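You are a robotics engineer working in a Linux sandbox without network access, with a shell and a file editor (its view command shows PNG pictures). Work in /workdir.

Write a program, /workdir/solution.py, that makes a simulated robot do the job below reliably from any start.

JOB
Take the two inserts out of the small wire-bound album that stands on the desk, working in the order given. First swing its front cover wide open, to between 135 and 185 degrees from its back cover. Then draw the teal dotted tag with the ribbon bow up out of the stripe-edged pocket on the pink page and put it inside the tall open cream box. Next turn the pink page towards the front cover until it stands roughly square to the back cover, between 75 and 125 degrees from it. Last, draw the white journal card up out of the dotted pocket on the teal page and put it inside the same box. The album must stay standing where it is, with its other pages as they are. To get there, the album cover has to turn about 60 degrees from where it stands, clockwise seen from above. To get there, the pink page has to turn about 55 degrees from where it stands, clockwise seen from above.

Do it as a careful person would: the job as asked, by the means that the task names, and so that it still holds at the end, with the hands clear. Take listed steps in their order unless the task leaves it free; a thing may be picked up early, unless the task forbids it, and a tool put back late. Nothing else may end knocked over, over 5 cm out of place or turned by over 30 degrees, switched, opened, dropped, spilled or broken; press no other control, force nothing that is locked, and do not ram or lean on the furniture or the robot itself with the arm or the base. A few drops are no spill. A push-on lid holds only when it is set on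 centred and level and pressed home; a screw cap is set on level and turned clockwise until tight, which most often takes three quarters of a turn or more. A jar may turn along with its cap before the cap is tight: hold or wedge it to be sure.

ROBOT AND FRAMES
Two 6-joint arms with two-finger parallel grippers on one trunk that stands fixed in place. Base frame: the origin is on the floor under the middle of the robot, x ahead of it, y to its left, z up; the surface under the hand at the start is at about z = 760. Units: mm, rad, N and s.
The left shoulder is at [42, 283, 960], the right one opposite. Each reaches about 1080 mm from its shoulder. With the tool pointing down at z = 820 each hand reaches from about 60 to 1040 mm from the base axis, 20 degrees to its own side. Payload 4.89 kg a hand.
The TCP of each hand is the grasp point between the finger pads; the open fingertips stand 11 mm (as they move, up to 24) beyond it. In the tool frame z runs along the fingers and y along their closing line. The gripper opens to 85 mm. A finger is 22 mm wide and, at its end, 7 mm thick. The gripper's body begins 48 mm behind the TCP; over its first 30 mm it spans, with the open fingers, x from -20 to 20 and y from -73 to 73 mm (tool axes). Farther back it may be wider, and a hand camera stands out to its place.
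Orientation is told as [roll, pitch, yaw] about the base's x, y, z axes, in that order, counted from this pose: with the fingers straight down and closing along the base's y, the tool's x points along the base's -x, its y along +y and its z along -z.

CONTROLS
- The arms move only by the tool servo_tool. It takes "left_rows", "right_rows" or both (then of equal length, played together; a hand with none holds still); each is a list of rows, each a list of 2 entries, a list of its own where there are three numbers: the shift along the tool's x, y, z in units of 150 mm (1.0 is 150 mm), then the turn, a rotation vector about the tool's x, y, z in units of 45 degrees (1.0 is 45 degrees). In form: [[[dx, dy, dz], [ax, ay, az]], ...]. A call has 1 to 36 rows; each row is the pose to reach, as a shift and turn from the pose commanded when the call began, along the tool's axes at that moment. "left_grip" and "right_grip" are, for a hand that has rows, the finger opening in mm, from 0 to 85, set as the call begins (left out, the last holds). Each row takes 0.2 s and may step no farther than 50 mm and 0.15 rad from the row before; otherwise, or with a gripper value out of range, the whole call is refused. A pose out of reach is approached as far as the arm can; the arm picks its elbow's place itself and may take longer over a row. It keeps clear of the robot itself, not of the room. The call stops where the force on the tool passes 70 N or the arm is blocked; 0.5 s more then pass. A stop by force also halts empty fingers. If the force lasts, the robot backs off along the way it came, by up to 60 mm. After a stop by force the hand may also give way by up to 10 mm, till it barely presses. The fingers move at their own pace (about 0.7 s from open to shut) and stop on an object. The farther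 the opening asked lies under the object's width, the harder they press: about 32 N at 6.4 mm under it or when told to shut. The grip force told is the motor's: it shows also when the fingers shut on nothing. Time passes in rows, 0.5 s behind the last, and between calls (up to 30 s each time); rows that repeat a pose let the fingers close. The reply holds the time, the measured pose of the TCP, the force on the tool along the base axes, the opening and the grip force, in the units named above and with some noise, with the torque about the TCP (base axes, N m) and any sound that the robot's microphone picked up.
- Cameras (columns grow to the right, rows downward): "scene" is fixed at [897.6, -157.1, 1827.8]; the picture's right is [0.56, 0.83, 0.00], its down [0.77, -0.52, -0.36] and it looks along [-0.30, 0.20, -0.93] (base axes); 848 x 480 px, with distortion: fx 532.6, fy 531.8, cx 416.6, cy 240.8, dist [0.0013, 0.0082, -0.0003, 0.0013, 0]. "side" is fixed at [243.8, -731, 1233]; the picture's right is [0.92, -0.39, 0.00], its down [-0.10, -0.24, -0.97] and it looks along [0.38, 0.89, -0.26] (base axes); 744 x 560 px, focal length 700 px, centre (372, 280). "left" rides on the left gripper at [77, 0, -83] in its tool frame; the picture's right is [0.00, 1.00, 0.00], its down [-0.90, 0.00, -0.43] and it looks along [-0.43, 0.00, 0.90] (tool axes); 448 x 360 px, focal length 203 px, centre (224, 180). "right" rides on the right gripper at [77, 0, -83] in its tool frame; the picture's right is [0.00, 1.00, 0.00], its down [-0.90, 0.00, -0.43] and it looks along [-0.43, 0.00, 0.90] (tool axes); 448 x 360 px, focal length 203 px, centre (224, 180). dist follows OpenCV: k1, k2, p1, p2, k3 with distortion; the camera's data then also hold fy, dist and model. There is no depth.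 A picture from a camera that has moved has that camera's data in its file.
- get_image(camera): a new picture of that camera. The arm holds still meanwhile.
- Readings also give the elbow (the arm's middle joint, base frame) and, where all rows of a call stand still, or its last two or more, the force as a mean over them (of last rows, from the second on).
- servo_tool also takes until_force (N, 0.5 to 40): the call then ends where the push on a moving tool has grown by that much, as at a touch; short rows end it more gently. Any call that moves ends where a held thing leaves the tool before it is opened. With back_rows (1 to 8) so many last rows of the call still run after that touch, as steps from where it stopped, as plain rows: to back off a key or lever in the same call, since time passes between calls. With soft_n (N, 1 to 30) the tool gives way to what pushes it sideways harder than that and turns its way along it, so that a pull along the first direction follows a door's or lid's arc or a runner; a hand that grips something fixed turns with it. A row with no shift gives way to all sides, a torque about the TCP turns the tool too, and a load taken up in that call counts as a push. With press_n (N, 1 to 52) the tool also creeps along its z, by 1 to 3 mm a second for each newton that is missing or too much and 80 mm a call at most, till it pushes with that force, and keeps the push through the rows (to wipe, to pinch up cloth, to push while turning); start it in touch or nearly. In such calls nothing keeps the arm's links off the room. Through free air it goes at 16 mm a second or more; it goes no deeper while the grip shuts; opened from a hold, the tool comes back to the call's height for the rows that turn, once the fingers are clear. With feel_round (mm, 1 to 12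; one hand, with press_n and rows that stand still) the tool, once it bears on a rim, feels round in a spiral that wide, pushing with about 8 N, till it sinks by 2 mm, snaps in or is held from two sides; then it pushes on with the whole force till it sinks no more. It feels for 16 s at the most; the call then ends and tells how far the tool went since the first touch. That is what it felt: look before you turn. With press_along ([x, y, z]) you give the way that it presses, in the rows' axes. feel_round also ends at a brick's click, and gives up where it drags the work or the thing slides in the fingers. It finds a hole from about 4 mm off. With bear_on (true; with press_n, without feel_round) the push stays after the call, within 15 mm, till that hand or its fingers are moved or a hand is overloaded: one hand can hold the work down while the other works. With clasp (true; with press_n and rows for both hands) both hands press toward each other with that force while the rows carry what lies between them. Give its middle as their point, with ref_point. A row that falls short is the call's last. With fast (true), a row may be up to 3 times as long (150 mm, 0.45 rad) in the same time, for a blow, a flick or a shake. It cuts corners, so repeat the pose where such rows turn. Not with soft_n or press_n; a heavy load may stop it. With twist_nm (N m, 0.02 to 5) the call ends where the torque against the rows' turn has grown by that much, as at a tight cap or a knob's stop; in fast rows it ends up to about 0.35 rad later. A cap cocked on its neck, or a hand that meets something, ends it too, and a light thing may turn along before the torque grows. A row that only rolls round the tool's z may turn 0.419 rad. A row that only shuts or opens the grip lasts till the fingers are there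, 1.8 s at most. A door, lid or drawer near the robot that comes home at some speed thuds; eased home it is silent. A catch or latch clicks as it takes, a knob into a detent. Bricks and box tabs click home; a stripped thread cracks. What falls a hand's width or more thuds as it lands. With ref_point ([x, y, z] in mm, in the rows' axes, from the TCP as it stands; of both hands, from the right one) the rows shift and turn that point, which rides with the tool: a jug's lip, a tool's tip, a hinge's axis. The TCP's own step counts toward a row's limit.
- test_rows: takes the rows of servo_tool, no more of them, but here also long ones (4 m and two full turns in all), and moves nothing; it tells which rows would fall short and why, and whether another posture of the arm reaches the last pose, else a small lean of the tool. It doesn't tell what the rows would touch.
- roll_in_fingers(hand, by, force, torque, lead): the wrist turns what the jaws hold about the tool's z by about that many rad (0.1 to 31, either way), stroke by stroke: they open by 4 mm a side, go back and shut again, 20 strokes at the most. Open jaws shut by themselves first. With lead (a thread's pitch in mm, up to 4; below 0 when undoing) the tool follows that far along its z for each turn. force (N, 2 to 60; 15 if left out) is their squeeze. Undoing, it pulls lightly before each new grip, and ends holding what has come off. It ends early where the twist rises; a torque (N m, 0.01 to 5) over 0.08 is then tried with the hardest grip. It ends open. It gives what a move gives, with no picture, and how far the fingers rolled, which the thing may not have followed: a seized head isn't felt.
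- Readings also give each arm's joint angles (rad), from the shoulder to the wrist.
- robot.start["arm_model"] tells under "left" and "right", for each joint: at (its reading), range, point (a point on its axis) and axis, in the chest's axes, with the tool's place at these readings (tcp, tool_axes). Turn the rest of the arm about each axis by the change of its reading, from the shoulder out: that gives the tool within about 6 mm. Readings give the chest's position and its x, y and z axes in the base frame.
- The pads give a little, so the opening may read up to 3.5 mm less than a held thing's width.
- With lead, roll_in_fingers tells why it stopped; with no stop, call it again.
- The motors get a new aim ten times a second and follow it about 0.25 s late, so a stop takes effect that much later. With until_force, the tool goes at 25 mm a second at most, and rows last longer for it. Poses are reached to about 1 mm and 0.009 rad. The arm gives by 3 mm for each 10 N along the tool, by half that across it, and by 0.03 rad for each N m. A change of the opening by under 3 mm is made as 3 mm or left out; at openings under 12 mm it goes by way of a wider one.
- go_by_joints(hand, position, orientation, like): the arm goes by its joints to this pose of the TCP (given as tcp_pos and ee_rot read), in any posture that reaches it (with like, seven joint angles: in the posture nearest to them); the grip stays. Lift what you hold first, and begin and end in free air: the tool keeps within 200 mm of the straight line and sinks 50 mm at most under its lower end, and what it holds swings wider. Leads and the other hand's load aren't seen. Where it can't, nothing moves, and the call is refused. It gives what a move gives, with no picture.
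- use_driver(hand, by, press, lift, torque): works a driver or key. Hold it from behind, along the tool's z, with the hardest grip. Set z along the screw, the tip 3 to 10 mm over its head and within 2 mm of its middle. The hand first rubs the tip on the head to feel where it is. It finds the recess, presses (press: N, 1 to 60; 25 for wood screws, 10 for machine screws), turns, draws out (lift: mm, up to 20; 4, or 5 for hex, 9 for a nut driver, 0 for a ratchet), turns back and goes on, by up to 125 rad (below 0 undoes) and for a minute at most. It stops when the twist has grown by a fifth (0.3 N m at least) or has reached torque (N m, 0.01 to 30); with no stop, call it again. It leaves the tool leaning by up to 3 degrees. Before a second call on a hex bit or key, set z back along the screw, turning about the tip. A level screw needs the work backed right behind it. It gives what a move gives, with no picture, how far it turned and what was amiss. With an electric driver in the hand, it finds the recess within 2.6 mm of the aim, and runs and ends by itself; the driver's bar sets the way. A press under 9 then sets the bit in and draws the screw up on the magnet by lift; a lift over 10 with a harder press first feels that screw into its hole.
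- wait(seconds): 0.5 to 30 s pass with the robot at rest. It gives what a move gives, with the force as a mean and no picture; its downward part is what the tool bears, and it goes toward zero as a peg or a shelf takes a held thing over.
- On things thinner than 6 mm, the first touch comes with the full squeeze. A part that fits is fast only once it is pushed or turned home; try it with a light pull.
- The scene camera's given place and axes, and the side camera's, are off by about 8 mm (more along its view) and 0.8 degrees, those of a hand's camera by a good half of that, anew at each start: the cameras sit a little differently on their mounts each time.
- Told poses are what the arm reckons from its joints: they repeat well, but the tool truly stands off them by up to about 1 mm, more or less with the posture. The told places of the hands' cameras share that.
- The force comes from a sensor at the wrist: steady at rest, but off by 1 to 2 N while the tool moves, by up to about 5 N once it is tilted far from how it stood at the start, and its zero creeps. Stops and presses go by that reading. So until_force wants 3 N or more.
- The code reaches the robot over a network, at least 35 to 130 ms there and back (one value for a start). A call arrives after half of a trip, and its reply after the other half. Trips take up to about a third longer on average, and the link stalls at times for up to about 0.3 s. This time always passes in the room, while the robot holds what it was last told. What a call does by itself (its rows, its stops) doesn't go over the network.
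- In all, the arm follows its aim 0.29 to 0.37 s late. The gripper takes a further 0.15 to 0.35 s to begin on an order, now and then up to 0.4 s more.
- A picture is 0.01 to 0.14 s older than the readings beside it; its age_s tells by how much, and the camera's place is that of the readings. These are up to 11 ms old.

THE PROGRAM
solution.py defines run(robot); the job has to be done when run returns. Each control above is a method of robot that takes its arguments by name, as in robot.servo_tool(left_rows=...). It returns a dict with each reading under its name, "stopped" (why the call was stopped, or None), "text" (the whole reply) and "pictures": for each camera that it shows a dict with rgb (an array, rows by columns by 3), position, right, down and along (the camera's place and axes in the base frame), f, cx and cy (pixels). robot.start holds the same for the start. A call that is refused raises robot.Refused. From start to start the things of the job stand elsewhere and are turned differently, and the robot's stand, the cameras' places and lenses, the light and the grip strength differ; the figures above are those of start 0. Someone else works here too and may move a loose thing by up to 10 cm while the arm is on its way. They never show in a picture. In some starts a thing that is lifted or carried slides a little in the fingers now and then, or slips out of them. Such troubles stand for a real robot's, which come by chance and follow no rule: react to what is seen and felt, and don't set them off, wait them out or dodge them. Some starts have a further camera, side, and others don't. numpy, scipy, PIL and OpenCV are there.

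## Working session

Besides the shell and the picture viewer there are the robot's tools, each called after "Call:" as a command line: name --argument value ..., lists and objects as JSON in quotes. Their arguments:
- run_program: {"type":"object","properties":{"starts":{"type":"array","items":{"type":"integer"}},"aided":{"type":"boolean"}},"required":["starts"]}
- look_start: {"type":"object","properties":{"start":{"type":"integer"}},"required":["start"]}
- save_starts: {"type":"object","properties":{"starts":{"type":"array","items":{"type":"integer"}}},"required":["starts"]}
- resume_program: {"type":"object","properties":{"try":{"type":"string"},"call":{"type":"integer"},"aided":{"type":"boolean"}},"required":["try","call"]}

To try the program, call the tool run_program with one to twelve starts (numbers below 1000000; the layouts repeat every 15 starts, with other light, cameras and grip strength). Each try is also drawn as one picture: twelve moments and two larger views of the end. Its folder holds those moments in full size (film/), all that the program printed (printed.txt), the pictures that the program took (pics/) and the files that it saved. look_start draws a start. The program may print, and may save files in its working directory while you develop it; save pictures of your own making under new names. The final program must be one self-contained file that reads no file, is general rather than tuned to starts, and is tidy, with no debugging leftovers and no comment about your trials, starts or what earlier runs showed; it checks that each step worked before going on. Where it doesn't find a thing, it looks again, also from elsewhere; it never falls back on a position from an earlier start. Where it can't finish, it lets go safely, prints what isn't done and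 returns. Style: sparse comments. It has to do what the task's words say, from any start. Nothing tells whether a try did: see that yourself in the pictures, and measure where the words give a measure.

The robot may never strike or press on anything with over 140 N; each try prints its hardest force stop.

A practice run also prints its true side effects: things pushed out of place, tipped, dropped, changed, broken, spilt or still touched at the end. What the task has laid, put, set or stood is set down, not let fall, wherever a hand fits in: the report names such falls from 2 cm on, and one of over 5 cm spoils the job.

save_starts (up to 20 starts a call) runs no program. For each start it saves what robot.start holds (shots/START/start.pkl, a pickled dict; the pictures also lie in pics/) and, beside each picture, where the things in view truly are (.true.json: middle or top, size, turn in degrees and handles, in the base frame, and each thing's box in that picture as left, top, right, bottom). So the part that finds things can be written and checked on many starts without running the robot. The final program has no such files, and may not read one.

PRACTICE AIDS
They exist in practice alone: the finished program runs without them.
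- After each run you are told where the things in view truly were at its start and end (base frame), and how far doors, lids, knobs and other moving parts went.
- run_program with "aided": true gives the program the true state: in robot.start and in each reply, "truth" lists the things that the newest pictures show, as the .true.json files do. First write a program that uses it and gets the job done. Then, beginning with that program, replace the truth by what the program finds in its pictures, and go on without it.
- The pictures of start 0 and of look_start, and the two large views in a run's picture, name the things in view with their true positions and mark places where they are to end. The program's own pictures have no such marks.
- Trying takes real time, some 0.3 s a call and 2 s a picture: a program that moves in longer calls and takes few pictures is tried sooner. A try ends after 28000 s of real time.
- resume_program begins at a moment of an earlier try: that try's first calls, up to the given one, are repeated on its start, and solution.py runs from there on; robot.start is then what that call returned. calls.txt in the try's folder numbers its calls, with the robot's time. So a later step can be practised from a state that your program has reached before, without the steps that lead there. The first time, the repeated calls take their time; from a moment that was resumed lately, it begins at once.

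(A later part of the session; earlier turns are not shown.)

```bash
cd /workdir; ls; ls dev; wc -l dev/*.py; cat dev/build.sh; cat dev/sum.sh; cat dev/p1_motion.py
```

```text
__pycache__
dev
pics
runs
shots
solution.py
start0
truth_tab.py
b2.py
base.py
build.sh
dbg.py
e1.py
e10.py
e11.py
e12.py
e13.py
e14.py
e15.py
e16.py
e2.py
e3.py
e4.py
e5.py
e6.py
e7.py
e8.py
e9.py
lab.py
mont.py
p1_motion.py
p1_motion_v1.py
p2_eyes.py
p2_eyes_v1.py
p3_job.py
p3_job_v1.py
p3_job_v2.py
shots.py
stub.py
sum.sh
t1.py
t10.py
t11.py
t12.py
t13.py
t14.py
t15.py
t16.py
t2.py
t3.py
t4.py
t5.py
t6.py
t7.py
t8.py
t9.py
vis.py
   100 dev/b2.py
   197 dev/base.py
    42 dev/dbg.py
    21 dev/e1.py
    23 dev/e10.py
    19 dev/e11.py
    26 dev/e12.py
    17 dev/e13.py
     9 dev/e14.py
    34 dev/e15.py
    14 dev/e16.py
    30 dev/e2.py
    29 dev/e3.py
    10 dev/e4.py
    73 dev/e5.py
    30 dev/e6.py
    23 dev/e7.py
    45 dev/e8.py
    24 dev/e9.py
    21 dev/lab.py
    14 dev/mont.py
   228 dev/p1_motion.py
   190 dev/p1_motion_v1.py
   182 dev/p2_eyes.py
   157 dev/p2_eyes_v1.py
   433 dev/p3_job.py
   228 dev/p3_job_v1.py
   342 dev/p3_job_v2.py
    12 dev/shots.py
    34 dev/stub.py
     8 dev/t1.py
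    19 dev/t10.py
    28 dev/t11.py
    17 dev/t12.py
    29 dev/t13.py
    11 dev/t14.py
    22 dev/t15.py
    10 dev/t16.py
    13 dev/t2.py
    19 dev/t3.py
    22 dev/t4.py
    28 dev/t5.py
    13 dev/t6.py
     9 dev/t7.py
    20 dev/t8.py
    21 dev/t9.py
    62 dev/vis.py
  2958 total
cd /workdir && cat dev/p1_motion.py dev/p2_eyes.py dev/p3_job.py dev/dbg.py > solution.py && python -m py_compile solution.py && echo built
for r in /workdir/runs/$1_start*; do echo "== $(basename $r) $(cat $r/printed.txt | head -c 300)"; grep -E "${2:-alberr|boxerr|stayed|null|shut|touch|hold|twist|lifted|propped|deep|floor}" $r/log.txt | sed -E 's/ +/ /g; s/^ //; s/alberr/A/; s/boxerr/B/; s/ at \[.*//; s/slide //' | cut -c1-130 | tr '\n' '|'; echo; done
"""Open the album, put its tag and its journal card in the box, and turn the pink page between."""
from functools import cached_property
from itertools import combinations, product

import cv2
import numpy as np
from scipy.ndimage import maximum_filter1d
from scipy.optimize import least_squares
from scipy.spatial.transform import Rotation as Rot
from scipy.stats import gmean

UP = np.array([0.0, 0.0, 1.0])

# The robot (mm, rad).
SIDE = {'left': 1, 'right': -1}
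MAX_STRETCH = 810
MAX_ROLL = 2.85
TIP, PAD_HALF = 23.5, 11.0
CAM_AT = np.array([77.0, 0.0, -83.0])
CAM_AXES = np.column_stack([[0, 1, 0], [-0.9023, 0, -0.4311], [-0.4311, 0, 0.9023]])

# The things (mm). Along a leaf, s runs from the hinge outward and n toward the leaf's front.
DESK = 760.0
LEAF_TOP = DESK + 125
LEAF_N = {'cover': 6.3, 'pink': -0.6, 'teal': -3.0, 'gold': -6.0, 'back': -8.8}
BOX_HALF, BOX_WALL = np.array([105.0, 70.0]), 3.0
BOX_FLOOR, BOX_RIM = DESK + 4, DESK + 176

# An insert is placed by its outer bottom corner (s, z); a hold is (inward of that corner, up from it, wrist lean).
TAG = dict(name='tag', leaf='pink', size=(70, 121), corner=(97, DESK + 16), n=4.0, mouth=DESK + 112,
           strip=(8, 110.2, 32), opening=16, thick=(1.5, 4.8), box_lean=30, box_tilt=3)
CARD = dict(name='card', leaf='teal', size=(78, 84), corner=(168, DESK + 46), n=-0.5, mouth=DESK + 99,
            strip=(10, 80, 55), opening=12, thick=(0.5, 1.9), box_lean=10, box_tilt=0,
            pocket=(86, 174), propped=42, deep=(48, 64, 57))

# Degrees from the back cover: aim, least, most.
GOALS = {'cover': (149, 141, 179), 'pink': (101, 85, 116)}

# Views over the desk: camera's place, point looked at, wrist roll.
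DESK_VIEWS = [((470, -330, 1260), (600, -260, DESK), 0.5), ((560, -60, 1280), (720, -20, DESK), 0),
              ((690, -50, 1220), (860, 60, DESK), 0.3), ((660, 120, 1230), (860, 120, DESK), 0),
              ((680, -250, 1230), (820, -200, DESK), 0.5), ((520, -520, 1240), (620, -480, DESK), 1)]
# Views of the album: the camera's angle from the back cover, its distance from the hinge and height, wrist roll, s looked at.
SURVEY_VIEWS = [(50, 270, 1100, -0.5, 20), (70, 240, 1085, 0.5, 30), (35, 200, 1110, 1.4, 80),
                (80, 170, 1112, 2.3, 80), (15, 130, 1105, 2.3, 110)]
CHECK_VIEWS = [(82, 190, 1112, 2.4, 90), (47, 185, 1110, 2.2, 90), (14, 165, 1108, 1.9, 110),
               (35, 260, 1150, 1.7, 60), (65, 290, 1170, 1.9, 40)]
# Where the things are sought: middle and half extent.
ALBUM_REGION = (np.array([850, 80]), (220, 320))
BOX_REGION = (np.array([620, -180]), (260, 520))


class Failed(Exception):
    pass


def unit(v):
    return v / np.linalg.norm(v, axis=-1, keepdims=True)


def heading(deg):
    return np.array([np.cos(np.radians(deg)), np.sin(np.radians(deg)), 0.0])


def flat(p):
    return np.array([p[0], p[1], 0.0])


def leaning(toward, lean):
    """Tool axes whose wrist leans toward a heading, with the camera on the upper side."""
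    y = heading(toward - 90)
    z = -np.cos(np.radians(lean)) * UP - np.sin(np.radians(lean)) * heading(toward)
    return np.column_stack([np.cross(-y, z), -y, z])


def gripper_outline(gap):
    z = np.arange(TIP, -100, -1.0)
    levels = [-100, -68, -40, -21, -5, 17, 17.1, TIP]
    y = np.interp(z, levels, [63, 63, 44, 30, 14.5, 13, 6.5, 6.5]) + gap / 2 * np.interp(z, [-68, -5], [0.4, 1])
    x = np.where(z > -5, PAD_HALF, 20)
    fingers = [np.column_stack([a * x, b * y, z]) for a in (-1, 1) for b in (-1, 1)]
    blocks = [(x, y, z) for x in (-55, 64, 98) for y in (-25, 25) for z in range(-84, -124, -2)]
    return np.vstack(fingers + [blocks])


class Hand:
    def __init__(self, robot, state, name):
        self.robot, self.state, self.name = robot, state, name
        self.shoulder = np.array([60.0, 420.0 * SIDE[name], 960.0])

    @property
    def p(self):
        return np.array(self.state[self.name + '_tcp_pos'], float)

    @property
    def R(self):
        return Rot.from_euler('xyz', self.state[self.name + '_ee_rot']).as_matrix() @ np.diag([-1.0, 1, -1])

    @property
    def gap(self):
        return self.state[self.name + '_finger_gap']

    def force(self):
        self.state.update(self.robot.wait(seconds=0.6))
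        return np.array(self.state[self.name + '_contact_force'], float)

    def _elbow_axis(self, p, z):
        w = p - 242 * z - self.shoulder
        a = np.arctan2(w[1], w[0]) + SIDE[self.name] * np.arcsin(min(1, 134 / np.hypot(w[0], w[1])))
        return np.array([-np.sin(a), np.cos(a), 0])

    def stretch(self, p, R):
        """Distance from the shoulder to the wrist's first joint: 817 with a straight elbow."""
        z = R[:, 2]
        v = self._elbow_axis(p, z)
        return np.linalg.norm(p - 242 * z - self.shoulder + SIDE[self.name] * 134 * v - 100 * unit(np.cross(z, v)))

    def roll(self, p, R):
        x = unit(np.cross(self._elbow_axis(p, R[:, 2]), R[:, 2]))
        return np.arctan2(np.cross(x, R[:, 0]) @ R[:, 2], x @ R[:, 0])

    def rolled(self, p, z, roll):
        x = unit(np.cross(self._elbow_axis(p, z), z))
        x = x * np.cos(roll) + np.cross(z, x) * np.sin(roll)
        return np.column_stack([x, np.cross(z, x), z])

    def reaches(self, p, R):
        return self.stretch(p, R) <= MAX_STRETCH and abs(self.roll(p, R)) <= MAX_ROLL

    def within_reach(self, p, R):
        while self.stretch(p, R) > MAX_STRETCH + 3:
            p = p + unit(flat(self.shoulder - p))
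        return p

    def follow(self, poses, grip=None, **options):
        """Goes through the poses; returns why it was stopped, or None."""
        if grip is not None:
            options[self.name + '_grip'] = float(grip)
        for i in range(0, len(poses), 36):
            p0, R0 = self.p, self.R
            rows = [[(R0.T @ (p - p0) / 150).tolist(), (Rot.from_matrix(R0.T @ R).as_rotvec() * 4 / np.pi).tolist()]
                    for p, R in poses[i:i + 36]]
            self.state.update(self.robot.servo_tool(**{self.name + '_rows': rows}, **options))
            if self.state['stopped']:
                return self.state['stopped']
        return None

    def move(self, p, R=None, grip=None, step=40, **options):
        """A straight move that rolls the wrist the way its range allows and stays within reach."""
        p0, R0 = self.p, self.R
        R = R0 if R is None else R
        r0, r1 = self.roll(p0, R0), self.roll(p, R)
        count = int(np.linalg.norm(p - p0) / step) + 1
        while True:
            poses = [(p0, R0)]
            for k in np.arange(1, count + 1) / count:
                q = p0 + (p - p0) * k
                Rk = self.rolled(q, unit(R0[:, 2] * (1 - k) + R[:, 2] * k), r0 + (r1 - r0) * k)
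                poses.append((self.within_reach(q, Rk), Rk))
            worst = max(max(Rot.from_matrix(A.T @ B).magnitude() / 0.13, np.linalg.norm(b - a) / 46)
                        for (a, A), (b, B) in zip(poses, poses[1:]))
            if (worst <= 1 and abs(r1 - r0) < 0.3 * count) or count > 200:
                break
            count += 1
        self.aim = poses[-1]
        return self.follow(poses[1:], grip, **options)

    def go(self, p, R=None, grip=None, step=40):
        """A move through free air that has to arrive."""
        stopped = self.move(p, R, grip, step)
        p, R = self.aim
        if stopped or np.linalg.norm(self.p - p) > 6 or Rot.from_matrix(self.R.T @ R).magnitude() > 0.05:
            raise Failed(f'the {self.name} hand did not get where it was sent ({stopped or "out of reach"})')

    def rise(self, z, step=25):
        if self.p[2] < z:
            self.move(flat(self.p) + z * UP, step=step)

    def back_off(self, by, up):
        self.move(self.p + by * unit(flat(self.shoulder - self.p)) + up * UP)

    def grip(self, gap):
        if abs(self.gap - gap) > 1 or gap == 0:
            self.follow([(self.p, self.R)] * 5, gap)

    def aim_camera(self, at, target, roll):
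        along, R = unit(target - at), self.R
        for _ in range(20):
            R = Rot.from_rotvec(np.cross(R @ CAM_AXES[:, 2], along)).as_matrix() @ R
            R = self.rolled(at - R @ CAM_AT, R[:, 2], roll)
        return at - R @ CAM_AT, R


class Album:
    def __init__(self, pivot, headings):
        self.pivot, self.headings = pivot, headings

    def angle(self, leaf):
        return self.headings['back'] - self.headings[leaf]

    def turned(self, leaf, by):
        return Album(self.pivot, {**self.headings, leaf: self.headings[leaf] - by})

    def point(self, direction, s, n, z):
        return self.pivot + s * heading(direction) + n * heading(direction - 90) + z * UP


class Sheet:
    """An insert in the plane of its page, tilted outward about its outer bottom corner."""

    def __init__(self, album, spec, corner=None, tilt=0):
        self.direction = album.headings[spec['leaf']]
        s, z = corner or spec['corner']
        self.origin = album.point(self.direction, s, spec['n'], z)
        out, cos, sin = heading(self.direction), np.cos(np.radians(tilt)), np.sin(np.radians(tilt))
        self.axes = np.array([sin * UP - cos * out, cos * UP + sin * out])
        self.corners = self.origin + (np.array([[0, 0], [1, 0], [0, 1], [1, 1]]) * spec['size']) @ self.axes

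    def hold(self, inward, up, lean, twist=0):
        """The pose that brings the lowest corner of the pads to a point of the insert."""
        R = leaning(self.direction - twist, lean)
        return self.origin + np.array([inward, up]) @ self.axes - TIP * R[:, 2] + PAD_HALF * R[:, 0], R


class Box:
    def __init__(self, centre, yaw):
        self.centre, self.yaw = centre, yaw
        self.axes = np.column_stack([heading(yaw), heading(yaw + 90)])
```

```bash
cd /workdir; cat dev/p3_job.py; cat dev/dbg.py
```

```text
def between(keys, counts):
    """Evenly spaced values from each key to the next."""
    return [v for a, b, n in zip(keys, keys[1:], counts) for v in np.linspace(a, b, n + 1)[1:]]


def tag_path(album):
    s, z = TAG['corner']
    heights = [z] + between((z, z + 8, TAG['mouth'] + 14), (5, 20))
    return [Sheet(album, TAG, (s, h)).hold(*TAG['strip']) for h in heights]


def propping_path(album):
    """Lifts the card, tips it and rests its bottom edge on the pocket's inner end, one corner staying inside."""
    (s, z), top, (inward, up, lean) = CARD['corner'], CARD['mouth'] - 13, CARD['strip']
    rest = [CARD['pocket'][0], CARD['mouth']] + 62 * heading(-24)[:2]
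    keys = [(s, z, 0, 0), (s, top - 8, 0, 0), (s, top, 15, 15), (s - 22, top, 15, 15), (*rest, 24, 17)]
    return [Sheet(album, CARD, (s, z), tilt).hold(inward, up, lean + turn)
            for s, z, tilt, turn in keys[:1] + between(keys, (7, 4, 5, 5))]


def propped_card(album, lift=0, turn=0):
    """The card standing on a corner between the two ends of its pocket."""
    (inner, outer), (cos, sin, _) = CARD['pocket'], heading(CARD['propped'])
    corner = inner + (outer - inner) * cos * cos, CARD['mouth'] - (outer - inner) * cos * sin + lift
    return Sheet(album, CARD, corner, CARD['propped'] + turn)


def card_path(album):
    inward, up, lean = CARD['deep']
    keys = [(0, 0), (20, 0), (60, 12)]
    return [propped_card(album, lift, turn).hold(inward, up, lean + turn) for lift, turn in keys[:1] + between(keys, (4, 8))]


class Job:
    def __init__(self, robot):
        self.robot, self.state = robot, dict(robot.start)
        self.left, self.right = Hand(robot, self.state, 'left'), Hand(robot, self.state, 'right')
        self.mount = self.album = self.box = self.carried = None
        self.steadied = False

    # Looking

    def look(self):
        self.state.update(self.robot.get_image(camera='right'))
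        keep(self)
        return Shot(self.state['pictures']['right'], self.right.gap)

    def view(self, at, target, roll):
        H = self.right
        H.move(*H.aim_camera(np.array(at), np.array(target), roll), grip=85 if self.carried is None else None)
        return self.look()

    def view_album(self, angle, r, z, roll, aim):
        direction = self.album.headings['back'] - angle
        return self.view(self.album.point(direction, r, 0, z), self.album.point(direction, aim, 0, LEAF_TOP - 65), roll)

    def survey(self):
        self.left.move(np.array([500, 340, 1150.0]))
        wide = [self.look()] + [self.view(*view) for view in DESK_VIEWS[:2]]
        for view in DESK_VIEWS[2:]:
            wide.append(self.view(*view))
            self.album = rough_album(wide, fit_mount(wide), *ALBUM_REGION, around(270, 70, 2), split=72)
            compare(self)
            if self.album:
                near = [self.view_album(*view) for view in SURVEY_VIEWS]
                self.mount = fit_mount(wide + near)
                self.album = find_album(near, self.mount, self.album)
                compare(self)
            if self.album:
                self.box = find_box(wide, self.mount, *BOX_REGION) or self.seek_box()
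                compare(self, 'box')
                return
        raise Failed('the album was not found')

    def measure_album(self):
        self.right.rise(LEAF_TOP + 100)
        shots = [self.view_album(*view) for view in CHECK_VIEWS[:2]]
        for view in CHECK_VIEWS[2:]:
            shots.append(self.view_album(*view))
            album = find_album(shots, self.mount, self.album)
            if album:
                self.album = album
                compare(self)
                return
        raise Failed('the album was lost from sight')

    def seek_box(self):
        self.right.rise(BOX_RIM + 190)
        shots = [self.view(*DESK_VIEWS[0])]
        for view in DESK_VIEWS[1:]:
            shots.append(self.view(*view))
            box = find_box(shots, self.mount, *BOX_REGION)
            if box:
                return box
        raise Failed('the box was not found')

    def measure_box(self, p, R):
        """Looks from beside the given pose, so that the fingers hide none of the rim."""
        ray, to_rim = R @ CAM_AXES @ [0, -0.31, 1], self.box.centre + BOX_RIM * UP - p - R @ CAM_AT
        self.right.move(p + to_rim - ray * to_rim[2] / ray[2], R)
        self.box = find_box([self.look()], self.mount, self.box.centre, 130) or self.seek_box()
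        compare(self, 'box')

    # Turning leaves

    def push_leaf(self, H, leaf, angle):
        """Pushes a leaf round by its top edge with the shut fingers; only their tips go into a narrow gap."""
        album = self.album
        start, end = album.headings[leaf], album.headings['back'] - angle
        way = np.sign(start - end)
        narrow = any(0 < way * (other - start) < 28 for other in album.headings.values())
        s, depth, space = (172, 7, 4) if narrow else (150, 14, 14)
        outline = gripper_outline(0) - [0, 0, TIP]

        def section(direction, lean, roll):
            """The pushing point, the tool's axes and how far the fingers extend ahead of their tips."""
            point = album.point(direction, s, LEAF_N[leaf], LEAF_TOP - depth)
            z = -np.cos(np.radians(lean)) * UP - np.sin(np.radians(lean)) * unit(flat(H.shoulder - point))
            R = H.rolled(point, z, roll)
            body = outline @ R.T
            return point, R, body[body[:, 2] < depth] @ heading(direction - 90) * way

        def pose(direction, lean, clear, lift=0):
            roll = 0 if H is self.left else np.pi / 2
            if narrow:
                roll = min(roll + np.linspace(-1, 1, 11), key=lambda r: np.ptp(section(start, lean, r)[2]))
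            point, R, ahead = section(direction, lean, roll)
            return point - TIP * R[:, 2] - (ahead.max() + clear) * way * heading(direction - 90) + lift * UP, R

        lean = next((a for a in range(0, 60, 5)
                     if H.reaches(*pose(start, a, space, 40)) and H.reaches(*pose(end, a, 0, 40))), None)
        if lean is None:
            raise Failed(f'the {leaf} leaf is out of reach')
        log('push', leaf, 'narrow', narrow, 'lean', lean, 'roll', round(H.roll(*pose(start, lean, 0)), 2), 'width', np.ptp(section(start, lean, H.roll(*pose(start, lean, 0)))[2]).round())
        H.go(*pose(start, lean, space, 90), grip=0)
        H.go(*pose(start, lean, space, 38))
        if not H.move(*pose(start, lean, space), step=5, until_force=4):
            H.follow([pose(start, lean, c) for c in between((space, 0), [4])] +
                     [pose(d, lean, 0) for d in between((start, end), [int(abs(start - end) / 2) + 3])])
            H.follow([pose(end, lean, c) for c in between((0, space * 0.7), [2])])
        H.rise(LEAF_TOP + 120)

    def turn_leaf(self, leaf, goal=None):
        aim, least, most = goal or GOALS[leaf]
        for _ in range(4):
            if least <= self.album.angle(leaf) <= most:
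                return
            if leaf == 'cover':
                self.right.back_off(150, 70)
                self.push_leaf(self.left, leaf, aim)
                self.left.move(self.left.p + 40 * UP + 120 * heading(170))
            else:
                self.push_leaf(self.right, leaf, aim)
            self.album = self.album.turned(leaf, aim - self.album.angle(leaf))
            self.measure_album()
        if not least <= self.album.angle(leaf) <= most:
            raise Failed(f'the {leaf} leaf stands at {self.album.angle(leaf):.0f} degrees')

    def steady_album(self):
        """The left hand bears down on the back leaves beside the hinge and stays there."""
        H = self.left
        for _ in range(3):
            back = self.album.headings['back']
            R = leaning(back - 165, 35) @ Rot.from_euler('z', -90, degrees=True).as_matrix()
            p = self.album.point(back - 4, 22, -6, LEAF_TOP) - TIP * R[:, 2] + 6.5 * np.sign(R[2, 1]) * R[:, 1]
            self.right.back_off(60, 30)
            H.rise(LEAF_TOP + 110)
            H.go(p + 70 * UP, R, grip=0)
            H.go(p + 7 * UP, R, step=20)
            self.steadied = bool(H.move(p - 6 * UP, R, step=1.5, until_force=3))
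            log('hold', (H.p - p).round(1))
            if self.steadied:
                H.follow([(H.p, H.R)] * 8, press_n=14, bear_on=True, press_along=(H.R.T @ -UP).tolist())
            else:
                H.rise(LEAF_TOP + 110)
                H.back_off(150, 50)
            self.measure_album()
            if self.steadied:
                return
        raise Failed('the left hand did not meet the top of the album')

    def release_album(self):
        if self.steadied:
            self.steadied = False
            self.left.move(self.left.p + 8 * UP, step=1.5)
            self.left.rise(LEAF_TOP + 110)
            self.left.back_off(220, 100)

    # Drawing the inserts

    def holds(self, spec):
        return spec['thick'][0] < self.right.gap < spec['thick'][1]

    def settle(self, spec, rest):
        """Shifts the shut fingers across the page till the insert no longer presses on its pocket."""
        H, start = self.right, self.right.p
        front = heading(self.album.headings[spec['leaf']] - 90)
        for _ in range(3):
            push = (H.force() - rest) @ front
            log('null', push.round(2))
            if abs(push) < 0.7:
                break
            H.move(H.p + np.clip(push / 1.3, -2, 2) * front)
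        self.album = Album(self.album.pivot + (H.p - start) @ front * front, self.album.headings)

    def pinch_strip(self, spec, paths):
        """Pinches the strip of an insert that shows above its page; returns how far above the plan, or None."""
        H, leaf, (inward, up, lean) = self.right, spec['leaf'], spec['strip']
        twist = next((a for a in range(26) if H.reaches(*Sheet(self.album, spec).hold(inward, up + 10, lean, a))), None)
        give = next((a for a in np.arange(0, 14, 0.5) if all(
            H.reaches(*pose) for path in paths for pose in path(self.album.turned(leaf, a)))), None)
        if twist is None or give is None:
            raise Failed(f'the {spec["name"]} is out of reach')
        log(spec['name'], 'twist', twist, 'give', give)
        give, twist, above = (give, twist, 0) if give > 1.5 or twist > 2 else (0, 0, 0)

        def pose(height, turn=0, askew=None):
            return Sheet(self.album.turned(leaf, turn), spec).hold(inward, up + height, lean, twist if askew is None else askew)

        if np.linalg.norm(H.p - pose(0)[0]) > 100:
            H.go(*pose(110), grip=spec['opening'])
            H.go(*pose(50))
        for _ in range(7):
            H.grip(spec['opening'])
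            if H.p[2] > pose(25)[0][2]:
                H.move(*pose(20), step=5, until_force=3)
            if H.move(*pose(above), step=2.5, until_force=3):
                log('touch', (H.p - pose(0)[0]).round(1))
                return None
            rest = H.force()
            H.grip(0)
            log('shut', above, H.gap, (H.p - H.aim[0]).round(1))
            if H.gap > spec['thick'][0] and give + twist > 0:
                # With the pads askew the insert binds, so its page gives a little toward the arm.
                H.follow([pose(above, give * k, twist * (1 - k)) for k in np.linspace(0, 1, 11)[1:]])
                self.album, give, twist = self.album.turned(leaf, give), 0, 0
            elif self.holds(spec):
                self.settle(spec, rest)
                return above
            else:
                above += 1.0 if H.gap > spec['thick'][0] else -1.6
                if above < -4:
                    break
        return None

    def lift(self, spec, path, above=0):
        """Follows a path with a pinched insert; tells whether it is still held at the end."""
        H = self.right
        stopped = H.follow([(H.within_reach(p + above * UP, R), R) for p, R in path[1:]], until_force=5)
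        slide(self, spec['name'], 'lifted')
        if stopped and self.holds(spec):
            H.move(*path[0], step=5, until_force=3)
        return not stopped and self.holds(spec)

    def look_again(self, spec):
        self.right.grip(spec['opening'])
        self.measure_album()

    def draw_tag(self):
        for _ in range(12):
            above = self.pinch_strip(TAG, [tag_path])
            if above is None:
                self.look_again(TAG)
                continue
            corners = (Sheet(self.album, TAG).corners - self.right.p) @ self.right.R
            slide(self, 'tag', 'pinched')
            if self.lift(TAG, tag_path(self.album), above):
                return corners
        raise Failed('the tag did not come out')

    def pinch_propped_card(self):
        H, (p, R) = self.right, card_path(self.album)[0]
        H.grip(CARD['opening'])
        if np.linalg.norm(H.p - p) > 100:
            H.go(p + 110 * UP, R)
            H.go(p + 50 * UP, R)
        if H.move(p, R, step=4, until_force=3):
            log('touch deep', (H.p - p).round(1))
            return False
        rest = H.force()
        H.grip(0)
        slide(self, 'card', 'deep')
        if self.holds(CARD):
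            self.settle(CARD, rest)
        return self.holds(CARD)

    def draw_card(self):
        """Too little of the card shows to carry it by, so it is first propped up in its pocket and taken again."""
        moved = False
        for _ in range(16):
            if moved and self.pinch_propped_card():
                corners = (propped_card(self.album).corners - self.right.p) @ self.right.R
                if self.lift(CARD, card_path(self.album)):
                    return corners
                continue
            above = self.pinch_strip(CARD, [propping_path, card_path])
            if above is None:
                self.look_again(CARD)
            else:
                moved = True
                slide(self, 'card', 'pinched')
                self.right.follow([(self.right.within_reach(p + above * UP, R), R)
                                   for p, R in propping_path(self.album)[1:]], until_force=5)
                slide(self, 'card', 'propped')
        raise Failed('the card did not come out')

    # Putting them in the box

    def box_pose(self, spec, corners):
        """The pose that stands an insert across the middle of the box's floor, as far from the walls as reach allows."""
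        H, box, options = self.right, self.box, []
        for side, askew, upright in product((-90, 90), range(-30, 31, 5), (0, 8, 16, 24)):
            R = Rot.from_rotvec(heading(box.yaw + 90) * np.radians(spec['box_tilt'])).as_matrix()
            R = R @ leaning(box.yaw + side + askew, spec['box_lean'] - upright)
            held, body = corners @ R.T, gripper_outline(12) @ R.T
            z = BOX_FLOOR - held[:, 2].min()
            inside = np.vstack([held, body[body[:, 2] + z < BOX_RIM + 5]]) @ box.axes
            p = box.centre - box.axes @ (inside.max(0) + inside.min(0)) / 2 + z * UP
            room = min(BOX_HALF - BOX_WALL - np.ptp(inside, axis=0) / 2)
            if room > 4 and H.reaches(p, R) and H.reaches(p + 205 * UP, R):
                options.append((min(room, 10) - (abs(askew) + upright) / 10 - abs(H.roll(p, R) - 1) / 10, p, R))
        if not options:
            raise Failed('the box is out of reach')
        _, p, R = max(options, key=lambda option: option[0])
        log('room', round(_, 1), 'roll', round(H.roll(p, R), 2))
        return p, R

    def check_held(self, spec):
        slide(self, spec['name'], 'check')
        if not self.holds(spec):
            self.carried = None
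            raise Failed(f'the {spec["name"]} fell out of the fingers')

    def stand_down(self, z):
        """Lowers the carried insert till it bears on something; tells whether it did so before the tool got to z."""
        H = self.right
        rest = H.force()
        H.move(flat(H.p) + z * UP, step=1.5, until_force=3)
        for _ in range(8):
            f = H.force() - rest
            log('floor', round(H.p[2] - z, 1), f.round(1))
            if f[2] > 1.2:
                return True
            H.move(H.p - 0.7 * UP)
        return False

    def put_in_box(self, spec, corners):
        H, rim = self.right, (BOX_RIM - BOX_FLOOR) * UP
        self.carried = corners
        H.rise(BOX_RIM + 35 + np.linalg.norm(corners, axis=1).max(), step=30)
        for _ in range(6):
            self.check_held(spec)
            seen_at, (p, R) = self.box.centre, self.box_pose(spec, corners)
            self.measure_box(p + rim + 40 * UP, R)
            self.check_held(spec)
            if np.linalg.norm(self.box.centre - seen_at) > 25:
                continue
            p, R = self.box_pose(spec, corners)
            H.go(p + rim + 40 * UP, R)
            if (not H.move(p + rim - 15 * UP, R, step=5, until_force=4) and self.box_stayed()
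                    and not H.move(p + 25 * UP, R, step=5, until_force=4) and self.stand_down(p[2] - 10)):
                self.check_held(spec)
                H.grip(12)
                self.carried = None
                H.rise(p[2] + rim[2] + 40, step=20)
                after(self)
                return
            log('early touch', (H.p - p).round(1))
            H.rise(p[2] + rim[2] + 40, step=15)
        raise Failed(f'the {spec["name"]} did not get down to the floor of the box')

    def box_stayed(self):
        box, seen = fit_box([self.look()], self.mount, self.box)
        log('stayed', (box.centre - self.box.centre)[:2], round(seen, 2))
        return seen > 0.18

    # The whole job

    def stow_tag(self):
        self.steady_album()
        self.put_in_box(TAG, self.draw_tag())
        self.release_album()
        self.measure_album()

    def stow_card(self):
        self.steady_album()
        self.put_in_box(CARD, self.draw_card())
        self.release_album()
        self.measure_album()

    def check_leaves(self, teal):
        self.turn_leaf('teal', (teal, 0, teal + 3))
        for leaf in GOALS:
            self.turn_leaf(leaf)

    def let_go(self):
        """Frees both hands and draws them back; a carried insert is first stood on the desk, away from the box."""
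        H = self.right
        if self.carried is not None:
            self.release_album()
            R = leaning(self.album.headings['teal'], 20)
            z = DESK - (self.carried @ R.T)[:, 2].min()
            spots = [self.album.point(self.album.headings['back'] - angle, 260, 0, z) for angle in (30, 55, 80, 105)]
            p = max(spots, key=lambda spot: np.linalg.norm(spot - self.box.centre))
            H.rise(BOX_RIM + 180)
            H.move(flat(p) + H.p[2] * UP, R)
            H.move(p - 10 * UP, R, step=4, until_force=3)
        H.grip(max(H.gap, 16))
        H.rise(BOX_RIM + 100, step=15)
        self.release_album()
        H.back_off(120, 50)

    def work(self):
        steps = {'opening the front cover': lambda: self.turn_leaf('cover'),
                 'putting the tag in the box': self.stow_tag,
                 'turning the pink page': lambda: self.turn_leaf('pink'),
                 'putting the journal card in the box': self.stow_card,
                 'checking the leaves at the end': lambda: self.check_leaves(teal)}
        try:
            self.survey()
            teal = self.album.angle('teal')
            for name in list(steps):
                steps[name]()
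                del steps[name]
        except (Failed, self.robot.Refused) as trouble:
            print(f'Stopped because {trouble}. Not done: {"; ".join(steps)}.')
        self.let_go()


def run(robot):
    Job(robot).work()

import pickle, inspect, builtins
SHOTS, KNOWN = [], {}
_f = open('log.txt', 'w')
def log(*a): _f.write(' '.join(map(str, a)) + '\n'); _f.flush()
def note(job):
    for t in job.state.get('truth', []): KNOWN[t['name']] = t
def slide(job, name, tag):
    t = [t for t in job.state.get('truth', []) if name in t['name'] and 'size' in t and ('journal' in t['name'] or 'dotted tag' in t['name'])]
    H = job.right
    log('   slide', name, tag, 't', job.state['t'], *((((np.array(t[0]['centre']) - H.p) @ H.R).round(0), 'foot', t[0]['foot_top_z'][0], 'tilt', t[0]['tilt']) if t else ()), 'z', H.p[2], 'gap', H.gap, job.state['right_contact_force'], (job.state['stopped'] or '').replace('(right hand)', '')[11:50])
def keep(job):
    note(job)
    st = [f.function for f in inspect.stack()[2:6] if f.function not in ('view', 'view_album', '<listcomp>')]
    SHOTS.append(dict(cam='right', tag=st[0] + str(len(SHOTS)), pic=job.state['pictures']['right'], known=dict(KNOWN), state={k: v for k, v in job.state.items() if k != 'pictures'}))
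def compare(job, what='album'):
    note(job); k = KNOWN
    if what == 'box':
        t = k.get('photo box')
        if t: log('   boxerr', (job.box.centre[:2] - t['centre'][:2]).round(1), round((job.box.yaw - t['yaw'] + 90) % 180 - 90, 1), 'at', t['centre'])
    elif job.album:
        A = job.album
        log('   album t', job.state['t'], A.pivot[:2].round(1), round(A.headings['back'], 1), np.round([A.angle(l) for l in A.headings][1:], 1))
        if 'album cover' in k and 'pink page' in k:
            a = dict(cover=k['album cover']['now'], pink=k['pink page']['now'], teal=k.get('teal page', dict(now=6.8))['now'], back=0)
            T = Album(flat(k['album cover']['pivot']), {n: 280.2 - v for n, v in a.items()})
            e = [(A.point(A.headings[l], s, 0, 0) - T.point(T.headings[l], s, 0, 0)) @ heading(T.headings[l] - 90) for l, s in (('pink', 85), ('teal', 158))]
            log('   alberr', (A.pivot - T.pivot)[:2].round(1), np.array([A.headings[l] - T.headings[l] for l in a]).round(1), 'lat', np.round(e, 1))
def after(job):
    job.look(); log('   after', [(t['name'], t['centre'], t['tilt']) for t in job.state.get('truth', []) if t['name'] in ('dotted tag', 'journal card', 'photo box')])
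_run = run
def run(robot):
    for t in robot.start.get('truth', []): KNOWN[t['name']] = t
    try: _run(robot)
    finally: pickle.dump(SHOTS, open('shots.pkl', 'wb'))
_follow = Hand.follow
def follow(self, poses, grip=None, **o):
    s = _follow(self, poses, grip, **o)
    if s and 'changed by' not in s and 'left the tool' not in s:
        log('STOP', self.name, [f.function for f in inspect.stack()[1:4]], self.state['t'], self.p, self.state[self.name + '_contact_force'], s[:150])
    return s
Hand.follow = follow
```

```bash
cd /workdir; cat dev/p2_eyes.py; ls runs | tail -20; cat /tmp/tail.py; ls runs/034_start37; cat runs/034_start37/log.txt; tail -20 runs/034_start37/calls.txt
```

```text
class Shot:
    """A picture of the right hand's camera."""

    def __init__(self, picture, gap):
        self.rgb, self.f = picture['rgb'], picture['f']
        self.centre = np.array([picture['cx'], picture['cy']]) - 0.5
        self.told = np.array(picture['position'], float)
        self.axes = Rot.from_matrix(np.column_stack([picture[k] for k in ('right', 'down', 'along')])).as_matrix()
        self.clear = np.full(self.rgb.shape[:2], 255, np.uint8)
        outline = gripper_outline(gap)
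        for side in (-1, 1):
            finger = outline[(side * outline[:, 1] > 0) & (outline[:, 2] > -70)]
            inner = np.column_stack([finger[:, 0], np.where(finger[:, 2] > -45, side * (gap / 2 - 3), 0), finger[:, 2]])
            for part in (finger[:, 2] > -45, finger[:, 2] < -35):
                pixels = self.pixels((np.vstack([finger[part], inner[part]]) - CAM_AT) @ CAM_AXES)
                cv2.fillConvexPoly(self.clear, cv2.convexHull(pixels.astype(np.int32)), 0)

    def pixels(self, points):
        return points[..., :2] / np.maximum(points[..., 2:], 1) * self.f + self.centre

    def pose(self, mount):
        return self.told + self.axes @ mount[:3], self.axes @ Rot.from_rotvec(mount[3:]).as_matrix()

    @cached_property
    def features(self):
        grey = cv2.createCLAHE(2.0, (4, 4)).apply(cv2.cvtColor(self.rgb, cv2.COLOR_RGB2GRAY))
        sift = cv2.SIFT_create(1200, contrastThreshold=0.02, enable_precise_upscale=True)
        keys, looks = sift.detectAndCompute(grey, self.clear)
        if len(keys) < 2:
            return np.zeros((0, 3)), np.zeros((0, 128), np.float32)
        spots = (np.array([k.pt for k in keys]) - self.centre) / self.f
        return unit(np.column_stack([spots, np.ones(len(keys))])), np.sqrt(looks / looks.sum(1, keepdims=True))


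def fit_mount(shots):
    """How the camera really sits on the hand: the shift and turn that make matching rays meet."""
    def misses(mount, pairs):
        poses, out = [shot.pose(mount) for shot in shots], []
        for i, j, a, b in pairs:
            base, a, b = unit(poses[j][0] - poses[i][0]), a @ poses[i][1].T, b @ poses[j][1].T
            na, nb = np.cross(base, a), np.cross(base, b)
            out.append((na * b).sum(1) / np.sqrt((na ** 2 + nb ** 2).sum(1)) * shots[i].f)
        return np.concatenate(out)

    pairs = []
    for i, j in combinations(range(len(shots)), 2):
        (rays_a, looks_a), (rays_b, looks_b) = shots[i].features, shots[j].features
        if len(rays_a) and len(rays_b) and np.linalg.norm(shots[i].told - shots[j].told) > 30:
            matches = cv2.BFMatcher().knnMatch(looks_a, looks_b, k=2)
            index = np.array([(m.queryIdx, m.trainIdx) for m, n in matches if m.distance < 0.75 * n.distance], int)
            a, b = rays_a[index.reshape(-1, 2)[:, 0]], rays_b[index.reshape(-1, 2)[:, 1]]
            near = np.abs(misses(np.zeros(6), [(i, j, a, b)])) < 8
            if near.sum() > 5:
                pairs.append((i, j, a[near], b[near]))
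    x, spread = np.zeros(6), np.array([3, 3, 3, 0.006, 0.006, 0.006])
    for width in (3, 1, 0.4) if pairs else ():
        def residuals(x):
            miss = misses(x * spread, pairs)
            return np.append(np.sign(miss) * np.sqrt(np.log1p((miss / width) ** 2)), x)
        x = least_squares(residuals, x).x
    return x * spread


class Plan:
    """Pictures laid on a level plane, telling how well they show a straight edge at that height."""

    def __init__(self, shots, mount, z, centre, reach, blur, steps=False, steep=1):
        self.step, self.corner = blur / 1.5, np.array(centre[:2]) - reach
        x, y = (np.arange(0, 2 * r, self.step) for r in np.broadcast_to(reach, 2))
        points = np.dstack(np.meshgrid(x + self.corner[0], y + self.corner[1]) + (np.full((len(y), len(x)), z),))
        self.steps, self.steep, self.layers, self.maps = steps, steep, [], {}
        for shot in shots:
            at, axes = shot.pose(mount)
            pixels = shot.pixels((points - at) @ axes).astype(np.float32)
            image = np.log(cv2.remap(shot.rgb.astype(np.float32), pixels, None, cv2.INTER_LINEAR) + 12)
            seen = cv2.erode(cv2.remap(shot.clear, pixels, None, cv2.INTER_NEAREST), np.ones((7, 7))) > 0
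            gy, gx = np.gradient(cv2.GaussianBlur(image, None, 1.5), axis=(0, 1))
            (xy, xx), (yy, _) = (np.gradient(g @ np.float32([0.6, 0.3, 0.1]), axis=(0, 1)) for g in (gx, gy))
            self.layers.append((seen, np.float32((points - at)[..., :2] / (at[2] - z)), gx, gy, xx, xy, yy))

    def evidence(self, direction):
        key = round(direction / 10) % 18
        if key not in self.maps:
            c, s, _ = heading(10 * key).tolist()
            total = count = 0
            for seen, slant, gx, gy, xx, xy, yy in self.layers:
                ridge = 2 * c * s * xy - s * s * xx - c * c * yy - abs(2 * c * s * xy + c * c * xx + s * s * yy)
                strength = np.maximum(ridge, 0) / 0.05
                if self.steps:
                    step = np.linalg.norm(c * gy - s * gx, axis=2) - np.linalg.norm(c * gx + s * gy, axis=2)
                    strength += np.maximum(step, 0) / 0.15
                weight = seen / (1 + (slant @ np.float32([-s, c]) / self.steep) ** 2)
                total, count = total + weight * strength / (1 + strength), count + weight
            self.maps[key] = ((total + 0.01) / (count + 0.1)).astype(np.float32)
        return self.maps[key]

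    def support(self, origins, direction, span, offset):
        """The mean evidence on a stretch of line that is placed from each of the origins."""
        line = np.linspace(*span, int((span[1] - span[0]) / self.step / 4))[:, None] * heading(direction)
        line = (line + offset * heading(direction - 90))[:, :2] - self.corner
        spots = np.float32(origins / self.step)[:, None] + np.float32(line / self.step)
        return cv2.remap(self.evidence(direction), spots, None, cv2.INTER_LINEAR).mean(1)


def lattice(centre, reach, step):
    x, y = (np.arange(-r, r + step / 2, step) for r in np.broadcast_to(reach, 2))
    return np.dstack(np.meshgrid(x, y)).reshape(-1, 2) + centre[:2]


def best_fan(plan, pivots, backs, angles):
    """The album whose top edges show best, among the pivots, the back cover's headings and the leaves' angle ranges."""
    step, total, fans = backs[1] - backs[0], 0, {}
    for leaf, (least, most) in {'back': (0, 0), **angles}.items():
        width = int((most - least) / step) + 1
        directions = backs[0] - most + step * np.arange(len(backs) + width - 1)
        seen = np.array([plan.support(pivots, d, (20, 178), LEAF_N[leaf]) for d in directions])
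        total = total + np.log(maximum_filter1d(seen, width, axis=0)[width // 2:][:len(backs)])
        fans[leaf] = directions, seen, width
    i, j = np.unravel_index(np.argmax(total), total.shape)
    found = {leaf: (seen[i:i + width, j].max(), directions[i + seen[i:i + width, j].argmax()])
             for leaf, (directions, seen, width) in fans.items()}
    return Album(flat(pivots[j]), {leaf: d for leaf, (_, d) in found.items()}), [v for v, _ in found.values()]


def best_rim(plan, centres, yaws):
    half = BOX_HALF - BOX_WALL / 2
    score = np.array([np.prod([plan.support(centres, yaw + 90 * k, (-half[k], half[k]), side * half[1 - k])
                               for k in (0, 1) for side in (-1, 1)], axis=0) ** 0.25 for yaw in yaws])
    i, j = np.unravel_index(np.argmax(score), score.shape)
    return Box(flat(centres[j]), yaws[i]), score[i, j]


def around(value, spread, step):
    return value + np.arange(-spread, spread + step / 2, step)


def rough_album(shots, mount, centre, reach, backs, split):
    """The front cover is sought at more than the split angle, the pink page at less."""
    plan = Plan(shots, mount, LEAF_TOP, centre, np.add(reach, 190), 3.5)
    album, seen = best_fan(plan, lattice(centre, reach, 5), backs, {'cover': (split, 195), 'pink': (25, split), 'teal': (4, 18)})
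    log('rough', album.pivot[:2].round(), np.round(seen, 2))
    return album if gmean(seen) > 0.22 else None


def leaves_in_order(plan, album):
    """The angles of the three best edges before the gold page, named by their order."""
    angles, leaves = np.arange(5, 196, 0.5), ('teal', 'pink', 'cover')
    teal, pink, cover = (np.concatenate([plan.support(album.pivot[None, :2], album.headings['back'] - a, (20, 178), LEAF_N[leaf])
                                         for a in angles]) for leaf in leaves)
    apart = angles[:, None] - angles >= 7
    below, above = apart * teal, apart.T * cover
    best = np.argmax(below.max(1) * pink * above.max(1))
    return dict(zip(leaves, angles[[below[best].argmax(), best, above[best].argmax()]]))


def find_album(shots, mount, last):
    split = (last.angle('cover') + last.angle('pink')) / 2
    album = rough_album(shots, mount, last.pivot, 110, around(last.headings['back'], 21, 1.5), split)
    if album is None:
        return None
    plan, gold = Plan(shots, mount, LEAF_TOP, album.pivot, 200, 1.3, steep=0.3), {'gold': (1, 4.2)}
    angles = {leaf: (album.angle(leaf) - 8, album.angle(leaf) + 8) for leaf in ('cover', 'pink')}
    album, _ = best_fan(plan, lattice(album.pivot, 12, 1.5), around(album.headings['back'], 9, 0.4),
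                        {**angles, 'teal': (5, 22), **gold})
    angles = {leaf: (a - 1.5, a + 1.5) for leaf, a in leaves_in_order(plan, album).items()}
    album, seen = best_fan(plan, lattice(album.pivot, 2.4, 0.4), around(album.headings['back'], 0.9, 0.15), {**angles, **gold})
    log('fine', np.round(seen, 2))
    return album if min(seen) > 0.18 and gmean(seen) > 0.27 else None


def fit_box(shots, mount, box):
    plan = Plan(shots, mount, BOX_RIM, box.centre, 140, 1.5, steps=True)
    return best_rim(plan, lattice(box.centre, 8, 1), around(box.yaw, 4, 0.5))


def find_box(shots, mount, centre, reach):
    plan = Plan(shots, mount, BOX_RIM, centre, np.add(reach, 130), 3.5, steps=True)
    box, seen = fit_box(shots, mount, best_rim(plan, lattice(centre, reach, 5), np.arange(0, 180, 3))[0])
    log('rim', box.centre[:2], box.yaw, round(seen, 2))
    return box if seen > 0.3 else None
027_start18
028_start19
028_start23
028_start24
028_start25
028_start28
028_start29
029_start23
029_start32
029_start35
029_start37
029_start41
029_start42
029_start43
029_start44
030_start37
031_start37
032_start37
033_start37
034_start37
def run(robot):
    J = Job(robot); J.mount = np.array([1.9075896777273798, -3.7061505280355638, -1.4038297578501784, -0.00072174707628205, -0.002104991305111312, -0.0013373630767174569]); J.steadied = True
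    J.album = Album(np.array([877., 130, 0]), dict(back=280.3, gold=277, teal=273.5, pink=235, cover=130)); J.box = Box(np.array([461., -75, 0]), 89)
    J.release_album(); J.measure_album(); J.turn_leaf('pink'); J.stow_card(); J.check_leaves(6.8); J.let_go()
calls.txt
film
film.png
log.txt
pics
printed.txt
solution.py
rough [872. 135.] [0.49 0.55 0.12 0.56]
fine [0.62 0.62 0.66 0.51 0.57]
   album t 127.0 [874.9 129.9] 280.4 [  4.7  16.7 151.3   1.2]
   alberr [-0.1  0.9] [-0.3  0.   0.   0.2] lat [ 0.1 -0.1]
push pink narrow True lean 5 roll 1.96 width 20.0
STOP right ['move', 'view', 'view_album'] 149.0 [705.9  90.  992. ] [0.5, -0.1, 0.2] stopped in row 5 (right hand): the force on the tool passed its limit at 70 N (the readings are from after the stop); the commanded pose is now the me
rough [870. 130.] [0.36 0.54 0.43 0.52]
fine [0.54 0.52 0.64 0.51 0.52]
   album t 153.0 [869.9 129.1] 281.0 [  4.4 102.8 154.2   1.1]
   alberr [-0.1  2.1] [0.7 0.8 0.4 0.8] lat [ 0.8 -1.4]
70 124.2 s servo_tool
71 124.3 s get_image
72 125.6 s servo_tool
73 125.7 s get_image
74 127.0 s servo_tool
75 127.1 s get_image
76 129.2 s servo_tool
77 130.3 s servo_tool
78 132.6 s servo_tool
79 140.5 s servo_tool
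80 143.8 s servo_tool
81 144.9 s servo_tool
82 146.6 s servo_tool
83 147.5 s servo_tool
84 149.0 s servo_tool
85 149.1 s get_image
86 151.6 s servo_tool
87 151.7 s get_image
88 153.0 s servo_tool
89 153.1 s get_image
```

```bash
cd /workdir; ls runs/034_start37/film runs/034_start37/pics | head -60; cat runs/034_start37/printed.txt
```

```text
runs/034_start37/film:
00_114s.png
01_114s.png
02_124s.png
03_124s.png
04_133s.png
05_133s.png
06_141s.png
07_141s.png
08_149s.png
09_149s.png
10_153s.png
11_153s.png

runs/034_start37/pics:
087_right.json
087_right.png
093_right.json
093_right.png
095_right.json
095_right.png
097_right.json
097_right.png
110_right.json
110_right.png
112_right.json
112_right.png
114_right.json
114_right.png
```

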